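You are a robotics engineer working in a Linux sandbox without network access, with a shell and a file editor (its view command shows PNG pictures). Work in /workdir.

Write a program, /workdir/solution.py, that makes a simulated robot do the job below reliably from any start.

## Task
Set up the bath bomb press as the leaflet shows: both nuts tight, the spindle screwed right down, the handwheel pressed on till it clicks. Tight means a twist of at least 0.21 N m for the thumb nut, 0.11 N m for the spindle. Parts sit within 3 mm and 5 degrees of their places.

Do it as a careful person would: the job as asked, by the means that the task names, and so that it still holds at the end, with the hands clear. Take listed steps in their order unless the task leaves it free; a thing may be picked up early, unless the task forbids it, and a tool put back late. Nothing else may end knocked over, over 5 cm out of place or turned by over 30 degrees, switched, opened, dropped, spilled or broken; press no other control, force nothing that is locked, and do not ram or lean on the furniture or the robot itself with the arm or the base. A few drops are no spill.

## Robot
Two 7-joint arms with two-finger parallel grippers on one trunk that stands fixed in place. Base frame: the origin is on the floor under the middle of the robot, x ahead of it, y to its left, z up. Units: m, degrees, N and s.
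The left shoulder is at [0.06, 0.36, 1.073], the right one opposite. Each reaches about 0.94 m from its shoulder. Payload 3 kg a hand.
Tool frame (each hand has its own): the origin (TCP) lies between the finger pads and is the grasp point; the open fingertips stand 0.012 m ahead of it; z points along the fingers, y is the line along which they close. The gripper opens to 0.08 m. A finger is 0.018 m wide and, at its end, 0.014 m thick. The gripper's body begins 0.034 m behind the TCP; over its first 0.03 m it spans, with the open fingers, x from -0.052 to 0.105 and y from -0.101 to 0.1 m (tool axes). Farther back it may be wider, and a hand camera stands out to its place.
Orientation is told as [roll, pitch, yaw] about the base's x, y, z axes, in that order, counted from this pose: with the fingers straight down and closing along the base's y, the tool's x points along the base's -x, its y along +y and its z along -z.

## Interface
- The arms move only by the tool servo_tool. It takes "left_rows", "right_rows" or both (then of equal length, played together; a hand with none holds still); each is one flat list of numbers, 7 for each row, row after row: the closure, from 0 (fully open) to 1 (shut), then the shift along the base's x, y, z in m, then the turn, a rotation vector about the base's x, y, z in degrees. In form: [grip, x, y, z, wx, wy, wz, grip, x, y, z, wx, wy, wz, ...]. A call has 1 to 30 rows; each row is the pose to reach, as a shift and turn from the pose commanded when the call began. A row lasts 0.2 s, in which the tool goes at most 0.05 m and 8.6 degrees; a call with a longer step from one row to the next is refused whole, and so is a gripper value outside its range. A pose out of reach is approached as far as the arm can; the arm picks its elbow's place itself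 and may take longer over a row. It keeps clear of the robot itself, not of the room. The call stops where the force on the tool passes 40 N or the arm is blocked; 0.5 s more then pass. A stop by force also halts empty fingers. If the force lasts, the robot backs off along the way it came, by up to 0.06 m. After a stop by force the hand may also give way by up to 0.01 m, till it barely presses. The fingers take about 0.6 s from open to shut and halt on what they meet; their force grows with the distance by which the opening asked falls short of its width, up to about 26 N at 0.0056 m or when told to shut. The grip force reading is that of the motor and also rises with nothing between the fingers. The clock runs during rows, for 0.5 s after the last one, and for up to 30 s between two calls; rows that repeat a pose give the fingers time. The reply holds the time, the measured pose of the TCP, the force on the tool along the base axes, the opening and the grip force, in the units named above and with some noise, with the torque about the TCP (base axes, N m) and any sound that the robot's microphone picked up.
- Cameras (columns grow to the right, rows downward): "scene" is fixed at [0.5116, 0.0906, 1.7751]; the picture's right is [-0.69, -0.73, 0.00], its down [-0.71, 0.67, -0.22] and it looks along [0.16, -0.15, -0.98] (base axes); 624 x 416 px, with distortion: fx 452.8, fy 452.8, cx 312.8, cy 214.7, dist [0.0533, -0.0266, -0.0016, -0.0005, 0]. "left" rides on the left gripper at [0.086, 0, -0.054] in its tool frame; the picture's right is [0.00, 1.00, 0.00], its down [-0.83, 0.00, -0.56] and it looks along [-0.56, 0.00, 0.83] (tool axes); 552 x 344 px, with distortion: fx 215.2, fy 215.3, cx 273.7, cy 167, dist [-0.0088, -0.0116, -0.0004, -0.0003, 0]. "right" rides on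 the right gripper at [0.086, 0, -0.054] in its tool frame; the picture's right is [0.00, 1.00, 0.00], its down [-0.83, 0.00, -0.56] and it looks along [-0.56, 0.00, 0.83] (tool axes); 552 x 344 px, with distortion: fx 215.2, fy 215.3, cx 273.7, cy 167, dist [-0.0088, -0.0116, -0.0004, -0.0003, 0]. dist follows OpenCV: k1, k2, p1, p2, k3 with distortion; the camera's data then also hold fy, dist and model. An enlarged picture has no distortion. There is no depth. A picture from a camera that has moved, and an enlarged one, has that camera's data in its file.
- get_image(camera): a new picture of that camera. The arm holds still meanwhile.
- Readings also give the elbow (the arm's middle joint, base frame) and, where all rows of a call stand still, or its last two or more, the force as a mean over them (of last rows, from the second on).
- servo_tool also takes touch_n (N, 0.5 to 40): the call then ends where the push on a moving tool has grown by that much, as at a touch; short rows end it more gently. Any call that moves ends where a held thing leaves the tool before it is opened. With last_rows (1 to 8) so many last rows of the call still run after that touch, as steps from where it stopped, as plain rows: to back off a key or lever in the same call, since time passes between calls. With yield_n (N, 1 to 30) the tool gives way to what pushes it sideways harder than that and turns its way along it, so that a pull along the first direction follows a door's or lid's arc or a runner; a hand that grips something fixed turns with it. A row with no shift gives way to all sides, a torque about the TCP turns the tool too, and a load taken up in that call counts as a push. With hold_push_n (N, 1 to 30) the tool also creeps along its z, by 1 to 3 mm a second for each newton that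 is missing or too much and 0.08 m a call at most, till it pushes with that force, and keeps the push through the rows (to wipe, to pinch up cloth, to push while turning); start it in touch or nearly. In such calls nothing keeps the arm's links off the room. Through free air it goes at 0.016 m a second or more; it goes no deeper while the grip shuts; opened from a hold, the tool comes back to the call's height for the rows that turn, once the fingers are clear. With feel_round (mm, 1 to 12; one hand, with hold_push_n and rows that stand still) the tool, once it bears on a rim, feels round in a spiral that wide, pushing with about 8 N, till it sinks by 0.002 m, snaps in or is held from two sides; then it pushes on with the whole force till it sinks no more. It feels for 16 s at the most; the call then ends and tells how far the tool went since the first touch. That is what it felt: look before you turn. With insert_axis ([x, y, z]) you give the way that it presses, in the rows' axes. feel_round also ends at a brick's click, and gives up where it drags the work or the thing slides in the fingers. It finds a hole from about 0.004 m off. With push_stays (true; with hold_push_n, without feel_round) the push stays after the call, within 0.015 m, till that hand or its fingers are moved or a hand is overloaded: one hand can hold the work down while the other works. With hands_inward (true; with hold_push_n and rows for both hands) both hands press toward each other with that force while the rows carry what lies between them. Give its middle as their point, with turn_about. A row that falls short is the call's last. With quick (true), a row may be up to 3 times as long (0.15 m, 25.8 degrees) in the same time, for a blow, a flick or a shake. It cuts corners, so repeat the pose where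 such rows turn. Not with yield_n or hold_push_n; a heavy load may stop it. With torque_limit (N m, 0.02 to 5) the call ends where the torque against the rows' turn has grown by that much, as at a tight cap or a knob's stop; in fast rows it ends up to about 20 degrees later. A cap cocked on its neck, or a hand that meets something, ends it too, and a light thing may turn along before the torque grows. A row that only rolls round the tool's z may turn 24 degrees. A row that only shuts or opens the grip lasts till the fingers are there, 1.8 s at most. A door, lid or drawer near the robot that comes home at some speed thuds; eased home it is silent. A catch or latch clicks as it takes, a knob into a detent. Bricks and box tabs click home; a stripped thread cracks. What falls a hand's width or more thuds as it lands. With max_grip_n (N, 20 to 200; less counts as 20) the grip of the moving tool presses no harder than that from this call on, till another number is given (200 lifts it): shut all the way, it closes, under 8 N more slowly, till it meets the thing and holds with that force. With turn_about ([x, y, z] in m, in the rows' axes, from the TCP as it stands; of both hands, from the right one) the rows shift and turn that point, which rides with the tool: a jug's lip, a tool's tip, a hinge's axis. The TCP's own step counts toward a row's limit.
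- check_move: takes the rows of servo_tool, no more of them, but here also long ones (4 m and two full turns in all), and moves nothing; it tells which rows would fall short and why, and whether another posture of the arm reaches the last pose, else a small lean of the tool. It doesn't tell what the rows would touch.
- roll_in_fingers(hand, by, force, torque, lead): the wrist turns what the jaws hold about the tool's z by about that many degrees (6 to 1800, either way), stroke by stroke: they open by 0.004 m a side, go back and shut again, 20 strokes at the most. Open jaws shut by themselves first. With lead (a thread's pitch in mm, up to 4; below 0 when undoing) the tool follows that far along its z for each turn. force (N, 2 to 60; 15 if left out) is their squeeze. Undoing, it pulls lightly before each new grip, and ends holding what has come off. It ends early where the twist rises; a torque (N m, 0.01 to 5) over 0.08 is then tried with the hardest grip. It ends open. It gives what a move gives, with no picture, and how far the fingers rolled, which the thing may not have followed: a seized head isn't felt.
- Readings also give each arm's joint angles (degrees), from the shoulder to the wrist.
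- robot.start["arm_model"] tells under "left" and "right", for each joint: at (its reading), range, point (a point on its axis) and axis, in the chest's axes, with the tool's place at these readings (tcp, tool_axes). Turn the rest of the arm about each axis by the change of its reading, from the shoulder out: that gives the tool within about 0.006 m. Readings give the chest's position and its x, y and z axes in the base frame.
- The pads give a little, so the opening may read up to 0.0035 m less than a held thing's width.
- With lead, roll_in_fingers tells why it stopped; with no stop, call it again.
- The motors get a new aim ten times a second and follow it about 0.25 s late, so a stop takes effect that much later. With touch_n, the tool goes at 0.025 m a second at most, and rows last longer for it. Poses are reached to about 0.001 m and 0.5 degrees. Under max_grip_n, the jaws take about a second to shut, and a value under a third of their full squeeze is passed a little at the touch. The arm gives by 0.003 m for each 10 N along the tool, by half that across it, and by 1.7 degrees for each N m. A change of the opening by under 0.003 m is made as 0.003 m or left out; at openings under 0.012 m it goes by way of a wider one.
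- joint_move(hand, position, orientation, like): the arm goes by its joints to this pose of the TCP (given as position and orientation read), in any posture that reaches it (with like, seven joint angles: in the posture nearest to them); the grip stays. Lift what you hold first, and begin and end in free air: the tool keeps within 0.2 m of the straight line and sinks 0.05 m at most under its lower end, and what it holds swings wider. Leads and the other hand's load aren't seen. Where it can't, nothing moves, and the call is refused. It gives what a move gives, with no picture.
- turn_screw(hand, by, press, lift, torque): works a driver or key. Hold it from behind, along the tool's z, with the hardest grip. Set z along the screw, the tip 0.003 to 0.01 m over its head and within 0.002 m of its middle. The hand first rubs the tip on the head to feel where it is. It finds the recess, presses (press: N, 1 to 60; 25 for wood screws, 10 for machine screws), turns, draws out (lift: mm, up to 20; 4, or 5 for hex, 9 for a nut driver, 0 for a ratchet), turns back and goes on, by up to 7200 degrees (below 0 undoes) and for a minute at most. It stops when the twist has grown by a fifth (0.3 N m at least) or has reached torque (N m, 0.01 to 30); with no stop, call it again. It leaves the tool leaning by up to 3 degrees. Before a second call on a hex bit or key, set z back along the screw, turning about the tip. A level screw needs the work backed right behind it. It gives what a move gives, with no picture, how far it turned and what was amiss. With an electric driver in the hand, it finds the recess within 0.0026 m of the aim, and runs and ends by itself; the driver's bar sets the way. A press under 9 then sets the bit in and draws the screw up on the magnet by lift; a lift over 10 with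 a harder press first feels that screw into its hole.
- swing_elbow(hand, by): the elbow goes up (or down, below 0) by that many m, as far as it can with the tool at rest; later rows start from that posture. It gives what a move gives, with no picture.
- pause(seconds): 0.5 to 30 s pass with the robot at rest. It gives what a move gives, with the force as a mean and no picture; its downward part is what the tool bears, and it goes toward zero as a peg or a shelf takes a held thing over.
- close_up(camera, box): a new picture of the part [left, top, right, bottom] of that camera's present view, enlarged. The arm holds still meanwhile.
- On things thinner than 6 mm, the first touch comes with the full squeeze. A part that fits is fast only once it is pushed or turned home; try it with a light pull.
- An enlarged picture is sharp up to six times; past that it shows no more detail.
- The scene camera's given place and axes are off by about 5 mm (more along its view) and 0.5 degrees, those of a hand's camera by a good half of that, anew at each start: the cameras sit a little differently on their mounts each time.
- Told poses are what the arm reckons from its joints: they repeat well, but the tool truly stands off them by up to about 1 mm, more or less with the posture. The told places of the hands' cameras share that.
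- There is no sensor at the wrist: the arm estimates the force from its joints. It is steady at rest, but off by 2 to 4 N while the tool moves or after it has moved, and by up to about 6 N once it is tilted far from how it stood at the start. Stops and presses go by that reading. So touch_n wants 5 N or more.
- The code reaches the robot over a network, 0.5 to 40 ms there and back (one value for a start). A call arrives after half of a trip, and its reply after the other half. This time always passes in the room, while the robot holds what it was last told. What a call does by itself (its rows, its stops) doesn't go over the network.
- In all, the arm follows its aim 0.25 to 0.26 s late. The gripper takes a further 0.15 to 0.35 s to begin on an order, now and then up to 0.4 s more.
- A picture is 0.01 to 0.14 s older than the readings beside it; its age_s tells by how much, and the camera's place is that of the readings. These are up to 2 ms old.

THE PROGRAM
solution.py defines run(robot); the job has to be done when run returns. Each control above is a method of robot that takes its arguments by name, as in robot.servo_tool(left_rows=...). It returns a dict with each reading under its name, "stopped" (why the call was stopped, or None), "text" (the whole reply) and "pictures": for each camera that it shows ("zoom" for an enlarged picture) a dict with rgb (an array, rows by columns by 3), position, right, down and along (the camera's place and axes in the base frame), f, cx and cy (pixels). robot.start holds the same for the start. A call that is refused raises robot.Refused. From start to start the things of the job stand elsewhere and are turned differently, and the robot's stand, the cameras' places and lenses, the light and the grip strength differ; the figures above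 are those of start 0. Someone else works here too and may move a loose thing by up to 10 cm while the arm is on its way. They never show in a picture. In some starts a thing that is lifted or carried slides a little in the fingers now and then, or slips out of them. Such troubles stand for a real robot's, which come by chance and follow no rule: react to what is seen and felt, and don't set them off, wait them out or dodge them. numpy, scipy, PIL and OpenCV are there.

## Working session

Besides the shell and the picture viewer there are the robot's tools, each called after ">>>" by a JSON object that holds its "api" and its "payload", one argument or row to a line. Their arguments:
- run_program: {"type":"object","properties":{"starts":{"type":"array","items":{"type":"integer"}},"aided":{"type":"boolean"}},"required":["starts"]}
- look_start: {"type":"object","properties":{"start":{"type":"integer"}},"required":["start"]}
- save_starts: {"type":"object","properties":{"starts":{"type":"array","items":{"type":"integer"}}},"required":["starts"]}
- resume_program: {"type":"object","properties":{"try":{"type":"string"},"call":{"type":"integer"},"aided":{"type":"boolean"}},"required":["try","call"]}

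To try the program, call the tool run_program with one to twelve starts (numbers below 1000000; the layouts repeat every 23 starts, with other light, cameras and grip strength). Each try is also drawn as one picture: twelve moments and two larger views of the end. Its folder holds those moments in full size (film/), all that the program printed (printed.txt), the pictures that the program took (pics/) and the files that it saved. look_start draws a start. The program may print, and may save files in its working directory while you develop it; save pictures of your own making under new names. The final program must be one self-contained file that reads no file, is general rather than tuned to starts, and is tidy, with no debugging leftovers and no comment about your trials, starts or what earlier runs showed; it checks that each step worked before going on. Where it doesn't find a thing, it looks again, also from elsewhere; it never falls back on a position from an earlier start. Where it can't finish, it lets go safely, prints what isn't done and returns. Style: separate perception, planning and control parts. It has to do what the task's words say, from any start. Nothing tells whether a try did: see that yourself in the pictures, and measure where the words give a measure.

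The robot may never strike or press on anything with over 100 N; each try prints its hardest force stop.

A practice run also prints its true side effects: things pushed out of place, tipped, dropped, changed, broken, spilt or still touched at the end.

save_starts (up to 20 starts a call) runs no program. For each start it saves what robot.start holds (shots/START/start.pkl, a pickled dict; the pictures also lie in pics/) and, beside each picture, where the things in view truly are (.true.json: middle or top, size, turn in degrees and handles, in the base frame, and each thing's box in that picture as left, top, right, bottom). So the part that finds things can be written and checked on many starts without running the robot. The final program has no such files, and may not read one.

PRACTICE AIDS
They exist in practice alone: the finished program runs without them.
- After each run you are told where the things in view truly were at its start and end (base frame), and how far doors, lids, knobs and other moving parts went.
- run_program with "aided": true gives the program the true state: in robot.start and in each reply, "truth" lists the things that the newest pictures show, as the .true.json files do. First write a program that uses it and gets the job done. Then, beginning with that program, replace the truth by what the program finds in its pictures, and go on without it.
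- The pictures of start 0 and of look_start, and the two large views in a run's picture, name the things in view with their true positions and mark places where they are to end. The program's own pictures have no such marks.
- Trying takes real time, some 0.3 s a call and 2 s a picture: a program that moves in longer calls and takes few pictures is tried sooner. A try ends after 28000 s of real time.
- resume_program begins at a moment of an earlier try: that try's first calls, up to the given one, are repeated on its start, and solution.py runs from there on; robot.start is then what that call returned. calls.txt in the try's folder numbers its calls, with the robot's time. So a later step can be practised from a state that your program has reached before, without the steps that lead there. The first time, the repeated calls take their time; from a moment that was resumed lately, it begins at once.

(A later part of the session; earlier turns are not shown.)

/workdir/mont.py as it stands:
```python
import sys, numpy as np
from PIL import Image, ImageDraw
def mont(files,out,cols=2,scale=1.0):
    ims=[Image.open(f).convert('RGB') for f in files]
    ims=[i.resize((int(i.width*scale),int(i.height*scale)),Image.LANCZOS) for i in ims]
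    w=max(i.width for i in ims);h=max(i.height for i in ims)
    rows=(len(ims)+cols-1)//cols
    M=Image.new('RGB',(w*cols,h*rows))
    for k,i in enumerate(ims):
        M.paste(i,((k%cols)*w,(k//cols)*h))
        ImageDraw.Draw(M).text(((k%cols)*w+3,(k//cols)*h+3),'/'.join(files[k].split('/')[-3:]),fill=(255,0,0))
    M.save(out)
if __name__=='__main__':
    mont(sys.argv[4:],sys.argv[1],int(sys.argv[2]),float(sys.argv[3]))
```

```bash
cd /workdir && grep -v "in grown" runs/035_start1/log.txt | awk '/DONE 6/{f=1} f' | cut -c1-230 | head -70; grep -h "ELBOW\|JM\|REFUSED" runs/035_*/log.txt | cut -c1-200
```

```text
  882/1251 #342 DONE 6
  891/1258 #347   JM [10.400000000000002, 56.82508323753261, 0, 62.0, 19.1, 40.8, 13.5] [26.8, 60.0, -11.4, 62.6, 2.9, 39.4, 20.7]
  891/1260 #348    find  spindle [ 0.8651 -0.0747  0.7652] t90 ERR [ 0.1 -0.7  1.2] t90 e0.74 c1.00 n184 o268
  891/1262 #348   plan spindle None
  903/1271 #354    refit True holder [ 0.8388 -0.1193  0.7699] t0 e0.87 c0.78 n51 o274
  931/1301 #369    refit True board [ 0.677  -0.1726  0.7449] t0 ERR [  0.    0.4 -20.1] t0 e0.85 c0.79 n323 o280
  939/1309 #375    find spindle None e0.48 c1.00 n240 o287
  951/1320 #382    find spindle None e0.41 c1.00 n205 o293
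  962/1332 #390    find spindle None e0.34 c1.00 n238 o299
  975/1342 #397   JM [33.1, 46.042392473893194, 0, 72.8, -2.4, 53.1, 73.3] [46.7, 48.0, -9.5, 72.5, -14.5, 54.0, 78.7]
  975/1343 #398    find spindle None e0.34 c1.00 n237 o305
  986/1354 #405    find spindle None e0.41 c1.00 n332 o311
  999/1365 #414    find spindle None e0.48 c1.00 n167 o317
 1012/1379 #423    find spindle None e0.37 c1.00 n262 o323
 1036/1395 #435    find spindle None  o324
 1050/1408 #442    find spindle None e0.27 c1.00 n357 o330
 1070/1424 #454    find spindle None e0.18 c1.00 n237 o336
 1081/1433 #461   JM [19.900000000000006, -30.0775597159692, 0, 173.9, 78.5, 69.5, -30.5] [-50.7, -87.9, 70.3, 173.6, 80.0, 72.9, -31.0]
 1081/1435 #462    find spindle None e0.21 c1.00 n322 o342
 1086/1438 #464   JM [-21.699999999999996, -42.42720472888361, 0, 140.1, 43.4, 93.0, -41.6] [-31.6, -40.5, 25.6, 143.5, 17.2, 74.6, -16.1]
 1100/1449 #472   JM [5.700000000000003, 46.151388818842634, 0, 71.2, -2.9, 60.8, 90.1] [18.9, 48.2, -8.4, 70.6, -15.6, 61.9, 95.9]
 1100/1449 #473    find spindle None  o343
 1107/1455 #477   JM [-13.8, -3.5506281655340333, 0, 138.3, -1.1, 44.8, -28.0] [-4.3, -3.6, -9.5, 138.3, -1.1, 44.8, -28.0]
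 1111/1461 #480    find spindle None e0.20 c1.00 n332 o349
 1111/1461 #480 PRINT Trouble: the spindle is nowhere to be seen.
 1119/1467 #484   JM [-6.0, -36.55470401616935, 0, 143.6, 17.2, 74.6, -16.2] [-13.1, -36.9, 10.7, 144.1, 7.0, 72.2, -6.6]
 1129/1477 #490    refit True stand [0.6595 0.0068 0.8226] t0 ERR [0.5 0.8 0.6] t0 e0.72 c0.82 n473 o365
 1129/1477 #490   find_stand fitted 6
 1140/1487 #498    find spindle None e0.45 c1.00 n299 o371
 1154/1501 #506    find spindle None e0.44 c1.00 n193 o377
 1168/1512 #513   JM [32.900000000000006, 46.31141209070357, 0, 72.3, -2.1, 53.5, 73.1] [46.7, 48.4, -9.7, 71.9, -14.3, 54.4, 78.7]
 1168/1514 #514    find spindle None e0.42 c1.00 n222 o383
 1180/1524 #521    find spindle None e0.28 c1.00 n304 o389
 1199/1539 #531    find spindle None e0.37 c1.00 n284 o395
 1215/1553 #541    find spindle None e0.33 c1.00 n256 o401
 1236/1568 #551   JM [-2.700000000000003, 43.583612511372955, 0, 77.0, 6.1, 56.6, -87.5] [-14.0, 44.9, 7.7, 76.7, 17.0, 57.6, -92.6]
 1236/1569 #552    find spindle None  o402
 1250/1581 #559    find spindle None e0.30 c1.00 n358 o408
 1271/1597 #571    find spindle None e0.28 c1.00 n352 o414
 1280/1604 #577   ELBOW [-0.0722, -0.4322, 1.3629] [0.3939, -0.3635, 0.9757] [16.2, -40.5, -23.0, 174.0, -38.5, 31.1, 49.8]
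 1280/1604 #577      . servo_tool {} the right forearm leant on something, up to 154 N | hardest press of base, trunk or arm so far: 50 N | stopped in row 9 (right hand): the arm was blocked (forearm on something outside); cp is n
 1280/1604 #577 PRINT Trouble: the right arm stopped: stopped in row 9 (right hand): the arm was blocked (forearm on something outside); the commanded pose is now the measured one.
 1282/1606 #578      . pause {'seconds': 1} the right forearm leant on something, up to 25 N | hardest press of base, trunk or arm so far: 50 N
 1284/1607 #579      . pause {'seconds': 1} the right forearm leant on something, up to 22 N | hardest press of base, trunk or arm so far: 50 N
 1284/1608 #580      . servo_tool {} the right forearm leant on something, up to 31 N | hardest press of base, trunk or arm so far: 50 N | stopped in row 2 (right hand): the arm was blocked (forearm on something outside); cp is no
 1284/1608 #580 PRINT Trouble: the right arm stopped: stopped in row 2 (right hand): the arm was blocked (forearm on something outside); the commanded pose is now the measured one.
 1286/1610 #581      . pause {'seconds': 1} the right forearm leant on something, up to 18 N | hardest press of base, trunk or arm so far: 50 N
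 1287/1611 #582      . pause {'seconds': 1} the right forearm leant on something, up to 17 N | hardest press of base, trunk or arm so far: 50 N
 1288/1612 #583      . servo_tool {} the right forearm leant on something, up to 39 N | hardest press of base, trunk or arm so far: 50 N | stopped in row 2 (right hand): the arm was blocked; cp is now the measured one
 1288/1612 #583 PRINT Trouble: the right arm stopped: stopped in row 2 (right hand): the arm was blocked; the commanded pose is now the measured one.
 1290/1613 #584      . pause {'seconds': 1} the right forearm leant on something, up to 34 N | hardest press of base, trunk or arm so far: 50 N
 1291/1615 #585      . pause {'seconds': 1} the right forearm leant on something, up to 34 N | hardest press of base, trunk or arm so far: 50 N
 1292/1616 #586      . servo_tool {} the right forearm leant on something, up to 38 N | hardest press of base, trunk or arm so far: 50 N | stopped in row 2 (right hand): the arm was blocked (forearm on something outside); cp is no
 1292/1616 #586 PRINT Trouble: the right arm stopped: stopped in row 2 (right hand): the arm was blocked (forearm on something outside); the commanded pose is now the measured one.
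 1294/1617 #587      . pause {'seconds': 1} the right forearm leant on something, up to 37 N | hardest press of base, trunk or arm so far: 50 N
 1295/1618 #588      . pause {'seconds': 1} the right forearm leant on something, up to 25 N | hardest press of base, trunk or arm so far: 50 N
 1296/1619 #589      . servo_tool {} the right forearm leant on something, up to 43 N | hardest press of base, trunk or arm so far: 50 N | stopped in row 2 (right hand): the arm was blocked (forearm on something outside); cp is no
 1296/1619 #589 PRINT Trouble: the right arm stopped: stopped in row 2 (right hand): the arm was blocked (forearm on something outside); the commanded pose is now the measured one.
 1298/1622 #590      . servo_tool {} the right forearm leant on something, up to 36 N | hardest press of base, trunk or arm so far: 50 N
 1299/1623 #591      . servo_tool {} the right forearm leant on something, up to 39 N | hardest press of base, trunk or arm so far: 50 N | stopped in row 3 (right hand): the arm was blocked (forearm on something outside); cp is no
 1299/1623 #591 PRINT Trouble: the right arm stopped: stopped in row 3 (right hand): the arm was blocked (forearm on something outside); the commanded pose is now the measured one.
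 1301/1624 #592      . pause {'seconds': 1} the right forearm leant on something, up to 22 N | hardest press of base, trunk or arm so far: 50 N
 1302/1625 #593      . pause {'seconds': 1} the right forearm leant on something, up to 21 N | hardest press of base, trunk or arm so far: 50 N
 1303/1626 #594      . servo_tool {} the right forearm leant on something, up to 36 N | hardest press of base, trunk or arm so far: 50 N | stopped in row 2 (right hand): the arm was blocked (forearm on something outside); cp is no
 1303/1626 #594 PRINT Trouble: the right arm stopped: stopped in row 2 (right hand): the arm was blocked (forearm on something outside); the commanded pose is now the measured one.
 1304/1628 #595      . pause {'seconds': 1} the right forearm leant on something, up to 29 N | hardest press of base, trunk or arm so far: 50 N
 1306/1629 #596      . pause {'seconds': 1} the right forearm leant on something, up to 29 N | hardest press of base, trunk or arm so far: 50 N
 1308/1630 #597      . servo_tool {} the right forearm leant on something, up to 45 N | hardest press of base, trunk or arm so far: 50 N | stopped in row 2 (right hand): the arm was blocked (forearm on something outside); cp is no
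 1308/1630 #597 PRINT Trouble: the right arm stopped: stopped in row 2 (right hand): the arm was blocked (forearm on something outside); the commanded pose is now the measured one.
 1309/1632 #598      . pause {'seconds': 1} the right forearm leant on something, up to 42 N | hardest press of base, trunk or arm so far: 50 N
   40/  43 #26   JM [37.3, 44.28372316387941, 0, 82.2, -0.6, 35.5, -28.0] [28.0, 44.9, 8.1, 82.3, 5.9, 35.5, -31.6]
   43/  46 #29   JM [37.2, 53.24661033120825, 0, 62.4, 3.7, 53.5, -63.4] [25.7, 54.8, 7.6, 62.3, 13.6, 54.0, -67.4]
   62/  58 #41   ELBOW [-0.0532, -0.416, 1.374] [0.421, -0.3585, 1.1294] [17.0, -36.7, -14.0, 143.5, -8.7, 72.8, 8.6]
   80/  72 #52   JM [11.500000000000002, 30.712543091013057, 0, 96.0, 6.6, 50.2, -87.4] [-0.6, 31.9, 9.5, 95.4, 18.7, 52.0, -94.4]
  153/ 157 #86   JM [29.7, 33.020325814616506, 0, 89.8, -11.8, 57.3, -86.9] [20.2, 33.6, 7.6, 90.0, -4.8, 56.7, -90.7]
  201/ 210 #114   JM [22.9, 35.77275774648704, 0, 98.6, 5.3, 43.8, -91.6] [10.3, 37.2, 10.7, 97.9, 18.9, 45.7, -99.5]
  211/ 220 #120   JM [-14.000000000000002, 31.17078254010781, 0, 107.5, 16.7, 42.0, -8.2] [-4.9, 31.6, -8.2, 107.9, 6.4, 40.7, -1.8]
  234/ 245 #132   JM [33.599999999999994, 35.97026846664276, 0, 91.0, -13.2, 53.3, -8.9] [23.6, 36.6, 8.3, 91.3, -5.8, 52.5, -13.1]
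  250/ 263 #143   JM [25.099999999999998, 39.66797024879187, 0, 86.4, 1.1, 56.2, -102.1] [9.6, 42.0, 12.1, 85.8, 14.1, 57.3, -109.1]
  318/ 337 #182   JM [18.4, 45.8367575106635, 0, 80.9, -18.9, 53.5, -96.8] [7.2, 47.0, 8.1, 81.5, -7.1, 52.0, -102.7]
  390/ 438 #225   JM [8.0, -25.09766203284953, 0, 156.3, 14.6, 35.2, -66.0] [16.5, -25.2, -7.8, 155.4, 28.0, 38.2, -75.6]
  634/ 836 #280   JM [18.299999999999997, 16.31843584037546, 0, 131.2, 11.9, 33.0, -2.0] [27.0, 16.4, -9.2, 131.5, 4.6, 32.5, 2.9]
  891/1258 #347   JM [10.400000000000002, 56.82508323753261, 0, 62.0, 19.1, 40.8, 13.5] [26.8, 60.0, -11.4, 62.6, 2.9, 39.4, 20.7]
  975/1342 #397   JM [33.1, 46.042392473893194, 0, 72.8, -2.4, 53.1, 73.3] [46.7, 48.0, -9.5, 72.5, -14.5, 54.0, 78.7]
 1081/1433 #461   JM [19.900000000000006, -30.0775597159692, 0, 173.9, 78.5, 69.5, -30.5] [-50.7, -87.9, 70.3, 173.6, 80.0, 72.9, -31.0]
 1086/1438 #464   JM [-21.699999999999996, -42.42720472888361, 0, 140.1, 43.4, 93.0, -41.6] [-31.6, -40.5, 25.6, 143.5, 17.2, 74.6, -16.1]
 1100/1449 #472   JM [5.700000000000003, 46.151388818842634, 0, 71.2, -2.9, 60.8, 90.1] [18.9, 48.2, -8.4, 70.6, -15.6, 61.9, 95.9]
 1107/1455 #477   JM [-13.8, -3.5506281655340333, 0, 138.3, -1.1, 44.8, -28.0] [-4.3, -3.6, -9.5, 138.3, -1.1, 44.8, -28.0]
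 1119/1467 #484   JM [-6.0, -36.55470401616935, 0, 143.6, 17.2, 74.6, -16.2] [-13.1, -36.9, 10.7, 144.1, 7.0, 72.2, -6.6]
 1168/1512 #513   JM [32.900000000000006, 46.31141209070357, 0, 72.3, -2.1, 53.5, 73.1] [46.7, 48.4, -9.7, 71.9, -14.3, 54.4, 78.7]
 1236/1568 #551   JM [-2.700000000000003, 43.583612511372955, 0, 77.0, 6.1, 56.6, -87.5] [-14.0, 44.9, 7.7, 76.7, 17.0, 57.6, -92.6]
 1280/1604 #577   ELBOW [-0.0722, -0.4322, 1.3629] [0.3939, -0.3635, 0.9757] [16.2, -40.5, -23.0, 174.0, -38.5, 31.1, 49.8]
   72/  63 #45   JM [31.3, 37.681458480782105, 0, 93.8, -27.4, 30.9, 32.6] [22.6, 38.2, 7.5, 94.3, -18.2, 29.2, 27.3]
   79/  69 #51   JM [23.3, 42.67971747572863, 0, 72.3, 3.3, 58.2, -76.0] [10.8, 44.3, 7.4, 72.1, 16.5, 59.4, -82.2]
  167/ 170 #89   JM [-0.1999999999999993, 24.612880763008107, 0, 114.0, -12.0, 41.7, -112.9] [-9.7, 24.8, 9.1, 114.2, -5.5, 41.2, -117.0]
  208/ 230 #113   JM [36.5, 31.03621245634768, 0, 112.3, -5.2, 21.1, 46.0] [47.5, 31.9, -11.3, 111.7, -17.6, 22.2, 54.4]
  218/ 238 #119   JM [-2.0000000000000018, 38.04685450464073, 0, 95.0, 13.6, 47.2, 52.1] [6.4, 38.5, -7.2, 95.2, 5.9, 46.4, 56.6]
  383/ 409 #216   JM [8.900000000000002, 42.27047108642752, 0, 88.2, -17.0, 49.8, -90.5] [-0.6, 43.0, 7.3, 88.6, -6.4, 48.6, -96.4]
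  459/ 500 #263   JM [32.6, 41.70052534847653, 0, 72.9, -19.4, 65.3, -131.3] [19.7, 43.4, 7.2, 73.3, -5.3, 63.7, -137.9]
  472/ 514 #270   ELBOW [-0.059, -0.4029, 1.3739] [0.4199, -0.3596, 1.1298] [13.0, -37.0, -10.8, 144.2, -6.7, 72.1, 6.5]
  527/ 580 #301   JM [38.9, 44.16585667421072, 0, 60.1, -22.5, 74.7, -174.2] [21.9, 47.2, 8.0, 60.9, -5.8, 72.5, -180.8]
 1101/1459 #439   JM [11.900000000000002, 31.706935395682592, 0, 107.8, 13.5, 36.6, 50.3] [26.5, 32.8, -14.1, 108.1, 3.1, 35.8, 56.8]
 1144/1506 #460   JM [20.799999999999997, 31.942397960406094, 0, 94.9, 45.3, 55.3, -98.8] [9.4, 33.2, 7.7, 93.9, 56.0, 61.1, -103.4]
 1167/1534 #474   JM [23.4, 28.83019353930757, 0, 90.5, 11.3, 60.7, -24.2] [33.7, 29.4, -8.1, 90.8, 4.1, 59.9, -20.1]
 1384/1874 #510   JM [31.1, 32.74564530465386, 0, 84.8, -15.1, 62.7, -86.0] [19.4, 33.8, 8.4, 85.0, -5.4, 61.7, -91.2]
 1393/1880 #515   JM [-1.5, 45.181946689082594, 0, 76.9, 17.8, 58.2, 25.6] [10.5, 46.5, -8.5, 77.5, 7.1, 56.7, 30.8]
 1530/2028 #594   JM [26.2, 27.991442828630888, 0, 92.8, 16.4, 60.0, 51.3] [38.0, 28.9, -8.6, 93.2, 4.9, 58.7, 57.8]
 1535/2034 #597   ELBOW [-0.0549, -0.4369, 1.3692] [0.4195, -0.3601, 1.13] [22.5, -38.6, -18.9, 144.0, -11.7, 73.0, 11.2]
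   40/  42 #24   JM [24.5, 36.09718393764834, 0, 93.6, -0.3, 38.2, -57.6] [10.9, 37.5, 11.2, 93.4, 15.4, 39.0, -67.1]
   76/  67 #45   JM [28.900000000000002, 44.99118154560684, 0, 64.5, 0.1, 66.5, -85.4] [13.7, 47.7, 8.1, 64.1, 15.1, 67.7, -91.7]
  226/ 224 #115   JM [24.599999999999998, 36.20307195002076, 0, 88.5, 12.3, 55.5, -9.1] [33.6, 36.9, -7.2, 88.5, 5.5, 55.0, -5.5]
  229/ 228 #117   ELBOW [-0.0578, -0.423, 1.371] [0.4184, -0.3599, 1.1292] [18.7, -38.0, -15.7, 144.3, -9.8, 72.6, 9.5]
  239/ 236 #122   JM [0.0, 36.021605836229995, 0, 97.7, -20.4, 47.6, -96.0] [-10.2, 37.0, 8.3, 97.8, -7.2, 46.2, -103.5]
  294/ 286 #153   JM [3.700000000000001, 31.740860791808654, 0, 106.6, 11.7, 42.2, -32.8] [11.6, 32.1, -7.4, 106.7, 5.7, 41.6, -29.2]
  330/ 335 #176   JM [35.800000000000004, 28.306395571927194, 0, 113.6, -6.9, 21.9, 46.0] [45.9, 28.9, -10.2, 113.1, -19.2, 23.3, 54.3]
  704/ 892 #309   JM [6.5, 22.803002904306826, 0, 118.2, 16.1, 40.0, 11.1] [15.5, 23.1, -8.7, 118.5, 5.4, 38.9, 18.5]
  970/1345 #376   JM [-3.1999999999999993, 57.977872463725106, 0, 65.9, 26.4, 46.3, 15.8] [10.5, 60.3, -9.1, 66.6, 11.4, 44.2, 22.5]
 1021/1399 #403   JM [19.3, 38.35065823893816, 0, 92.9, 20.7, 42.3, -26.0] [-6.3, 44.5, 21.0, 91.1, 43.2, 49.1, -37.4]
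 1027/1406 #405   JM [25.200000000000003, 32.55393854743076, 0, 89.3, 38.9, 61.0, -110.9] [5.1, 36.6, 12.6, 87.7, 57.2, 70.5, -118.4]
 1276/1790 #463   JM [-8.6, 52.73136558915337, 0, 71.0, 21.3, 47.5, -15.8] [2.3, 54.0, -8.1, 71.4, 11.4, 46.0, -11.4]
 1354/1874 #507   JM [26.400000000000002, 25.444602800803025, 0, 97.9, 9.5, 57.1, 8.1] [36.7, 25.8, -8.9, 98.1, 4.5, 56.7, 11.2]
   38/  42 #22   JM [22.599999999999998, 20.454448384011478, 0, 116.9, 7.1, 27.1, -46.4] [14.1, 20.8, 8.2, 116.4, 19.8, 28.6, -54.7]
   75/  69 #45   JM [33.1, 36.545783876238396, 0, 83.9, -16.3, 60.0, -8.6] [20.6, 37.6, 9.5, 84.4, -6.9, 58.8, -13.5]
  156/ 174 #84   JM [35.0, 53.592051915764614, 0, 58.8, -20.1, 66.6, -116.6] [21.1, 55.9, 7.8, 59.2, -7.5, 65.3, -121.8]
  166/ 182 #90   JM [-7.299999999999999, 29.142047036497136, 0, 112.6, 17.7, 39.1, -33.4] [0.5, 29.4, -7.4, 113.0, 6.2, 37.9, -26.1]
  204/ 229 #114   JM [30.499999999999996, 39.22889205955716, 0, 90.6, -4.9, 41.3, 70.5] [42.3, 40.6, -9.5, 90.1, -17.4, 42.7, 77.5]
  215/ 239 #122   JM [17.6, 50.32393181694552, 0, 78.5, -18.2, 31.9, -9.9] [2.5, 52.3, 13.0, 79.1, -6.1, 30.8, -16.3]
  266/ 298 #144   JM [39.5, 49.31778937545641, 0, 62.9, -23.9, 66.8, -171.4] [22.8, 52.6, 9.5, 63.3, -8.0, 64.8, -177.7]
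  287/ 315 #155   JM [8.8, 42.52270104708889, 0, 87.8, -17.7, 50.0, -90.2] [-0.8, 43.4, 7.3, 88.2, -6.4, 48.6, -96.3]
  602/ 797 #257   JM [6.700000000000003, 38.54571077670867, 0, 102.9, 21.8, 39.6, -40.0] [20.8, 39.8, -13.4, 103.4, 13.4, 38.2, -35.0]
  648/ 858 #285   JM [16.4, 42.312965715468856, 0, 69.4, 14.8, 68.0, -6.9] [28.2, 43.7, -7.5, 69.3, 5.2, 67.4, -2.6]
  896/1272 #334   JM [14.599999999999998, 40.66457732244832, 0, 102.2, -16.8, 37.5, -66.1] [5.7, 41.2, 8.4, 102.5, -7.3, 36.5, -71.9]
  915/1290 #344   ELBOW [-0.0581, -0.4031, 1.375] [0.4194, -0.3598, 1.1285] [12.9, -36.8, -10.9, 144.1, -6.6, 72.3, 6.7]
  946/1321 #357   JM [35.9, 31.185852966431106, 0, 81.6, 7.6, 54.4, -87.0] [6.4, 40.0, 18.0, 79.8, 38.7, 61.6, -102.3]
```

View /workdir/runs/035_start1/film.png

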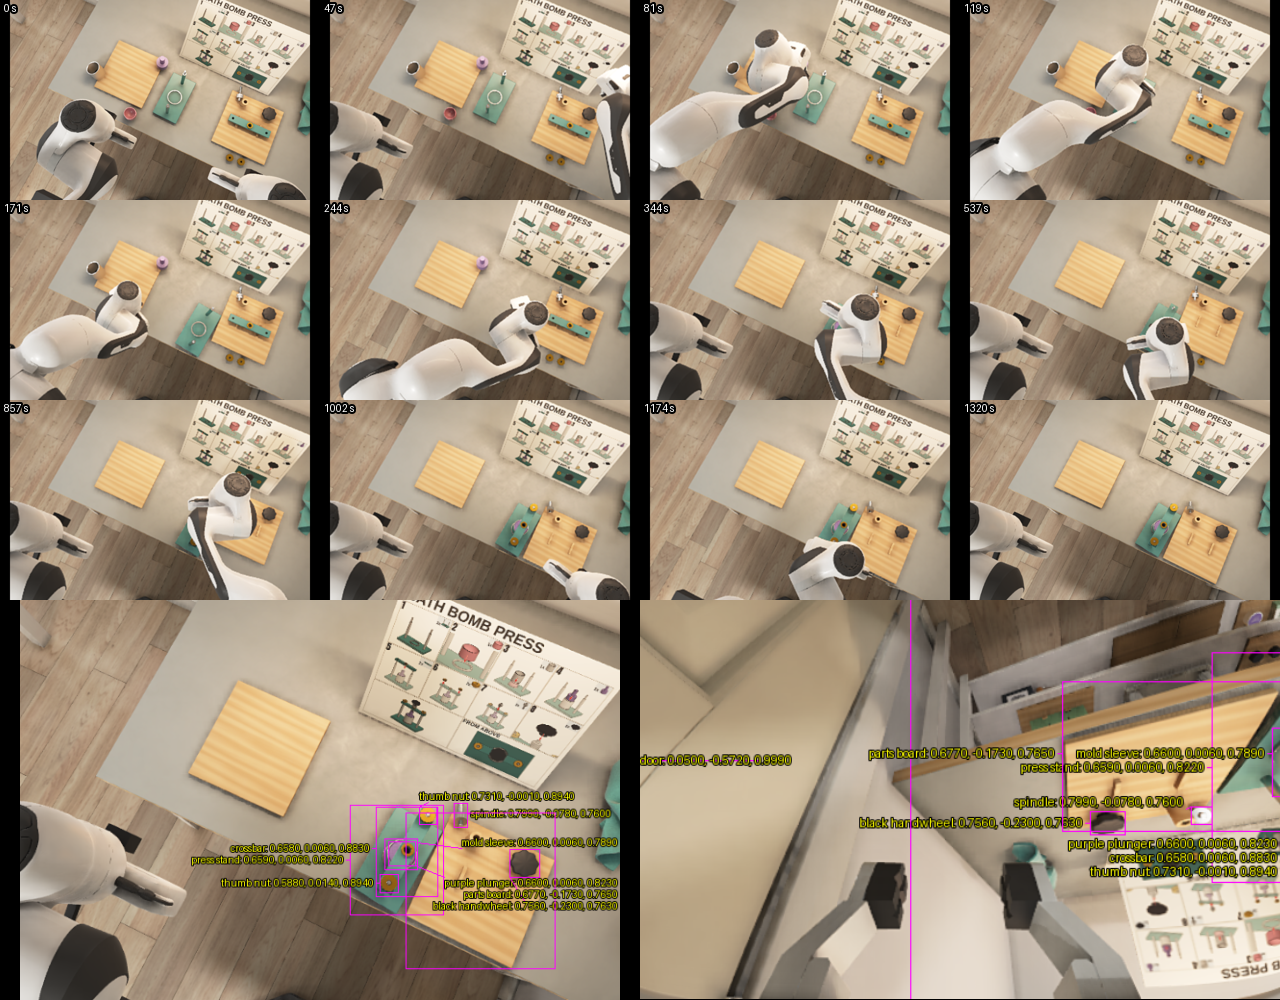

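```bash
cd /workdir && python mont.py /tmp/m.png 1 1.15 runs/035_start1/o268* runs/035_start1/o287* runs/035_start1/o293* runs/035_start1/o299*; grep "in grown" runs/035_start1/log.txt | grep "#375\|#382 " | cut -c1-170
```

```text
  939/1309 #375    refine in grown spindle [ 0.7856 -0.0762  0.7655] t90 ERR [-13.4   1.8   5.5] t60 by [ 0.6 -1.   0.4] e0.22 c1.00 n119 o281 
  939/1309 #375    refine in grown spindle [ 0.8008 -0.0796  0.7655] t83 ERR [ 1.8 -1.6  5.5] t60 by [ 0.7  1.2 -1.7] e0.40 c1.00 n116 o282 
  939/1309 #375    refine in grown spindle [ 0.7925 -0.0739  0.7536] t85 ERR [-6.5  4.1 -6.4] t60 by [-2.   0.9 -0.1] e0.23 c1.00 n106 o283 
  939/1309 #375    refine in grown spindle [ 0.7771 -0.0801  0.7701] t92 ERR [-21.9  -2.1  10.1] t60 by [-0.5  0.1  0.3] e0.40 c1.00 n119 o284 
  939/1309 #375    refine in grown spindle [ 0.7953 -0.0725  0.7513] t98 ERR [-3.7  5.5 -8.7] t60 by [-0.3 -0.8  0.9] e0.27 c1.00 n102 o285 
  939/1309 #375    refine in grown spindle [ 0.7667 -0.0254  0.7507] t89 ERR [-32.3  52.6  -9.3] t60 by [-2.6  1.2 -3.5] e0.07 c1.00 n105 o286 
  951/1319 #382    refine in grown spindle [ 0.7214 -0.212   0.7541] t85 ERR [ -77.6 -134.    -5.9] t60 by [-0.1 -1.4 -0.9] e0.26 c1.00 n99 o288 
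  951/1320 #382    refine in grown spindle [ 0.721  -0.1427  0.7651] t94 ERR [-78.  -64.7   5.1] t60 by [ 0.4  1.2 -0.6] e0.17 c1.00 n115 o289 
  951/1320 #382    refine in grown spindle [ 0.8058 -0.0711  0.7503] t87 ERR [ 6.8  6.9 -9.7] t60 by [ 0.5  2.3 -2.9] e0.00 c1.00 n0 o290 
  951/1320 #382    refine in grown spindle [ 0.7226 -0.1147  0.7675] t84 ERR [-76.4 -36.7   7.5] t60 by [0.8 1.9 0.7] e0.24 c1.00 n107 o291 
  951/1320 #382    refine in grown spindle [ 0.7219 -0.187   0.7616] t91 ERR [ -77.1 -109.     1.6] t60 by [ 0.   0.3 -0.6] e0.20 c1.00 n112 o292 
```

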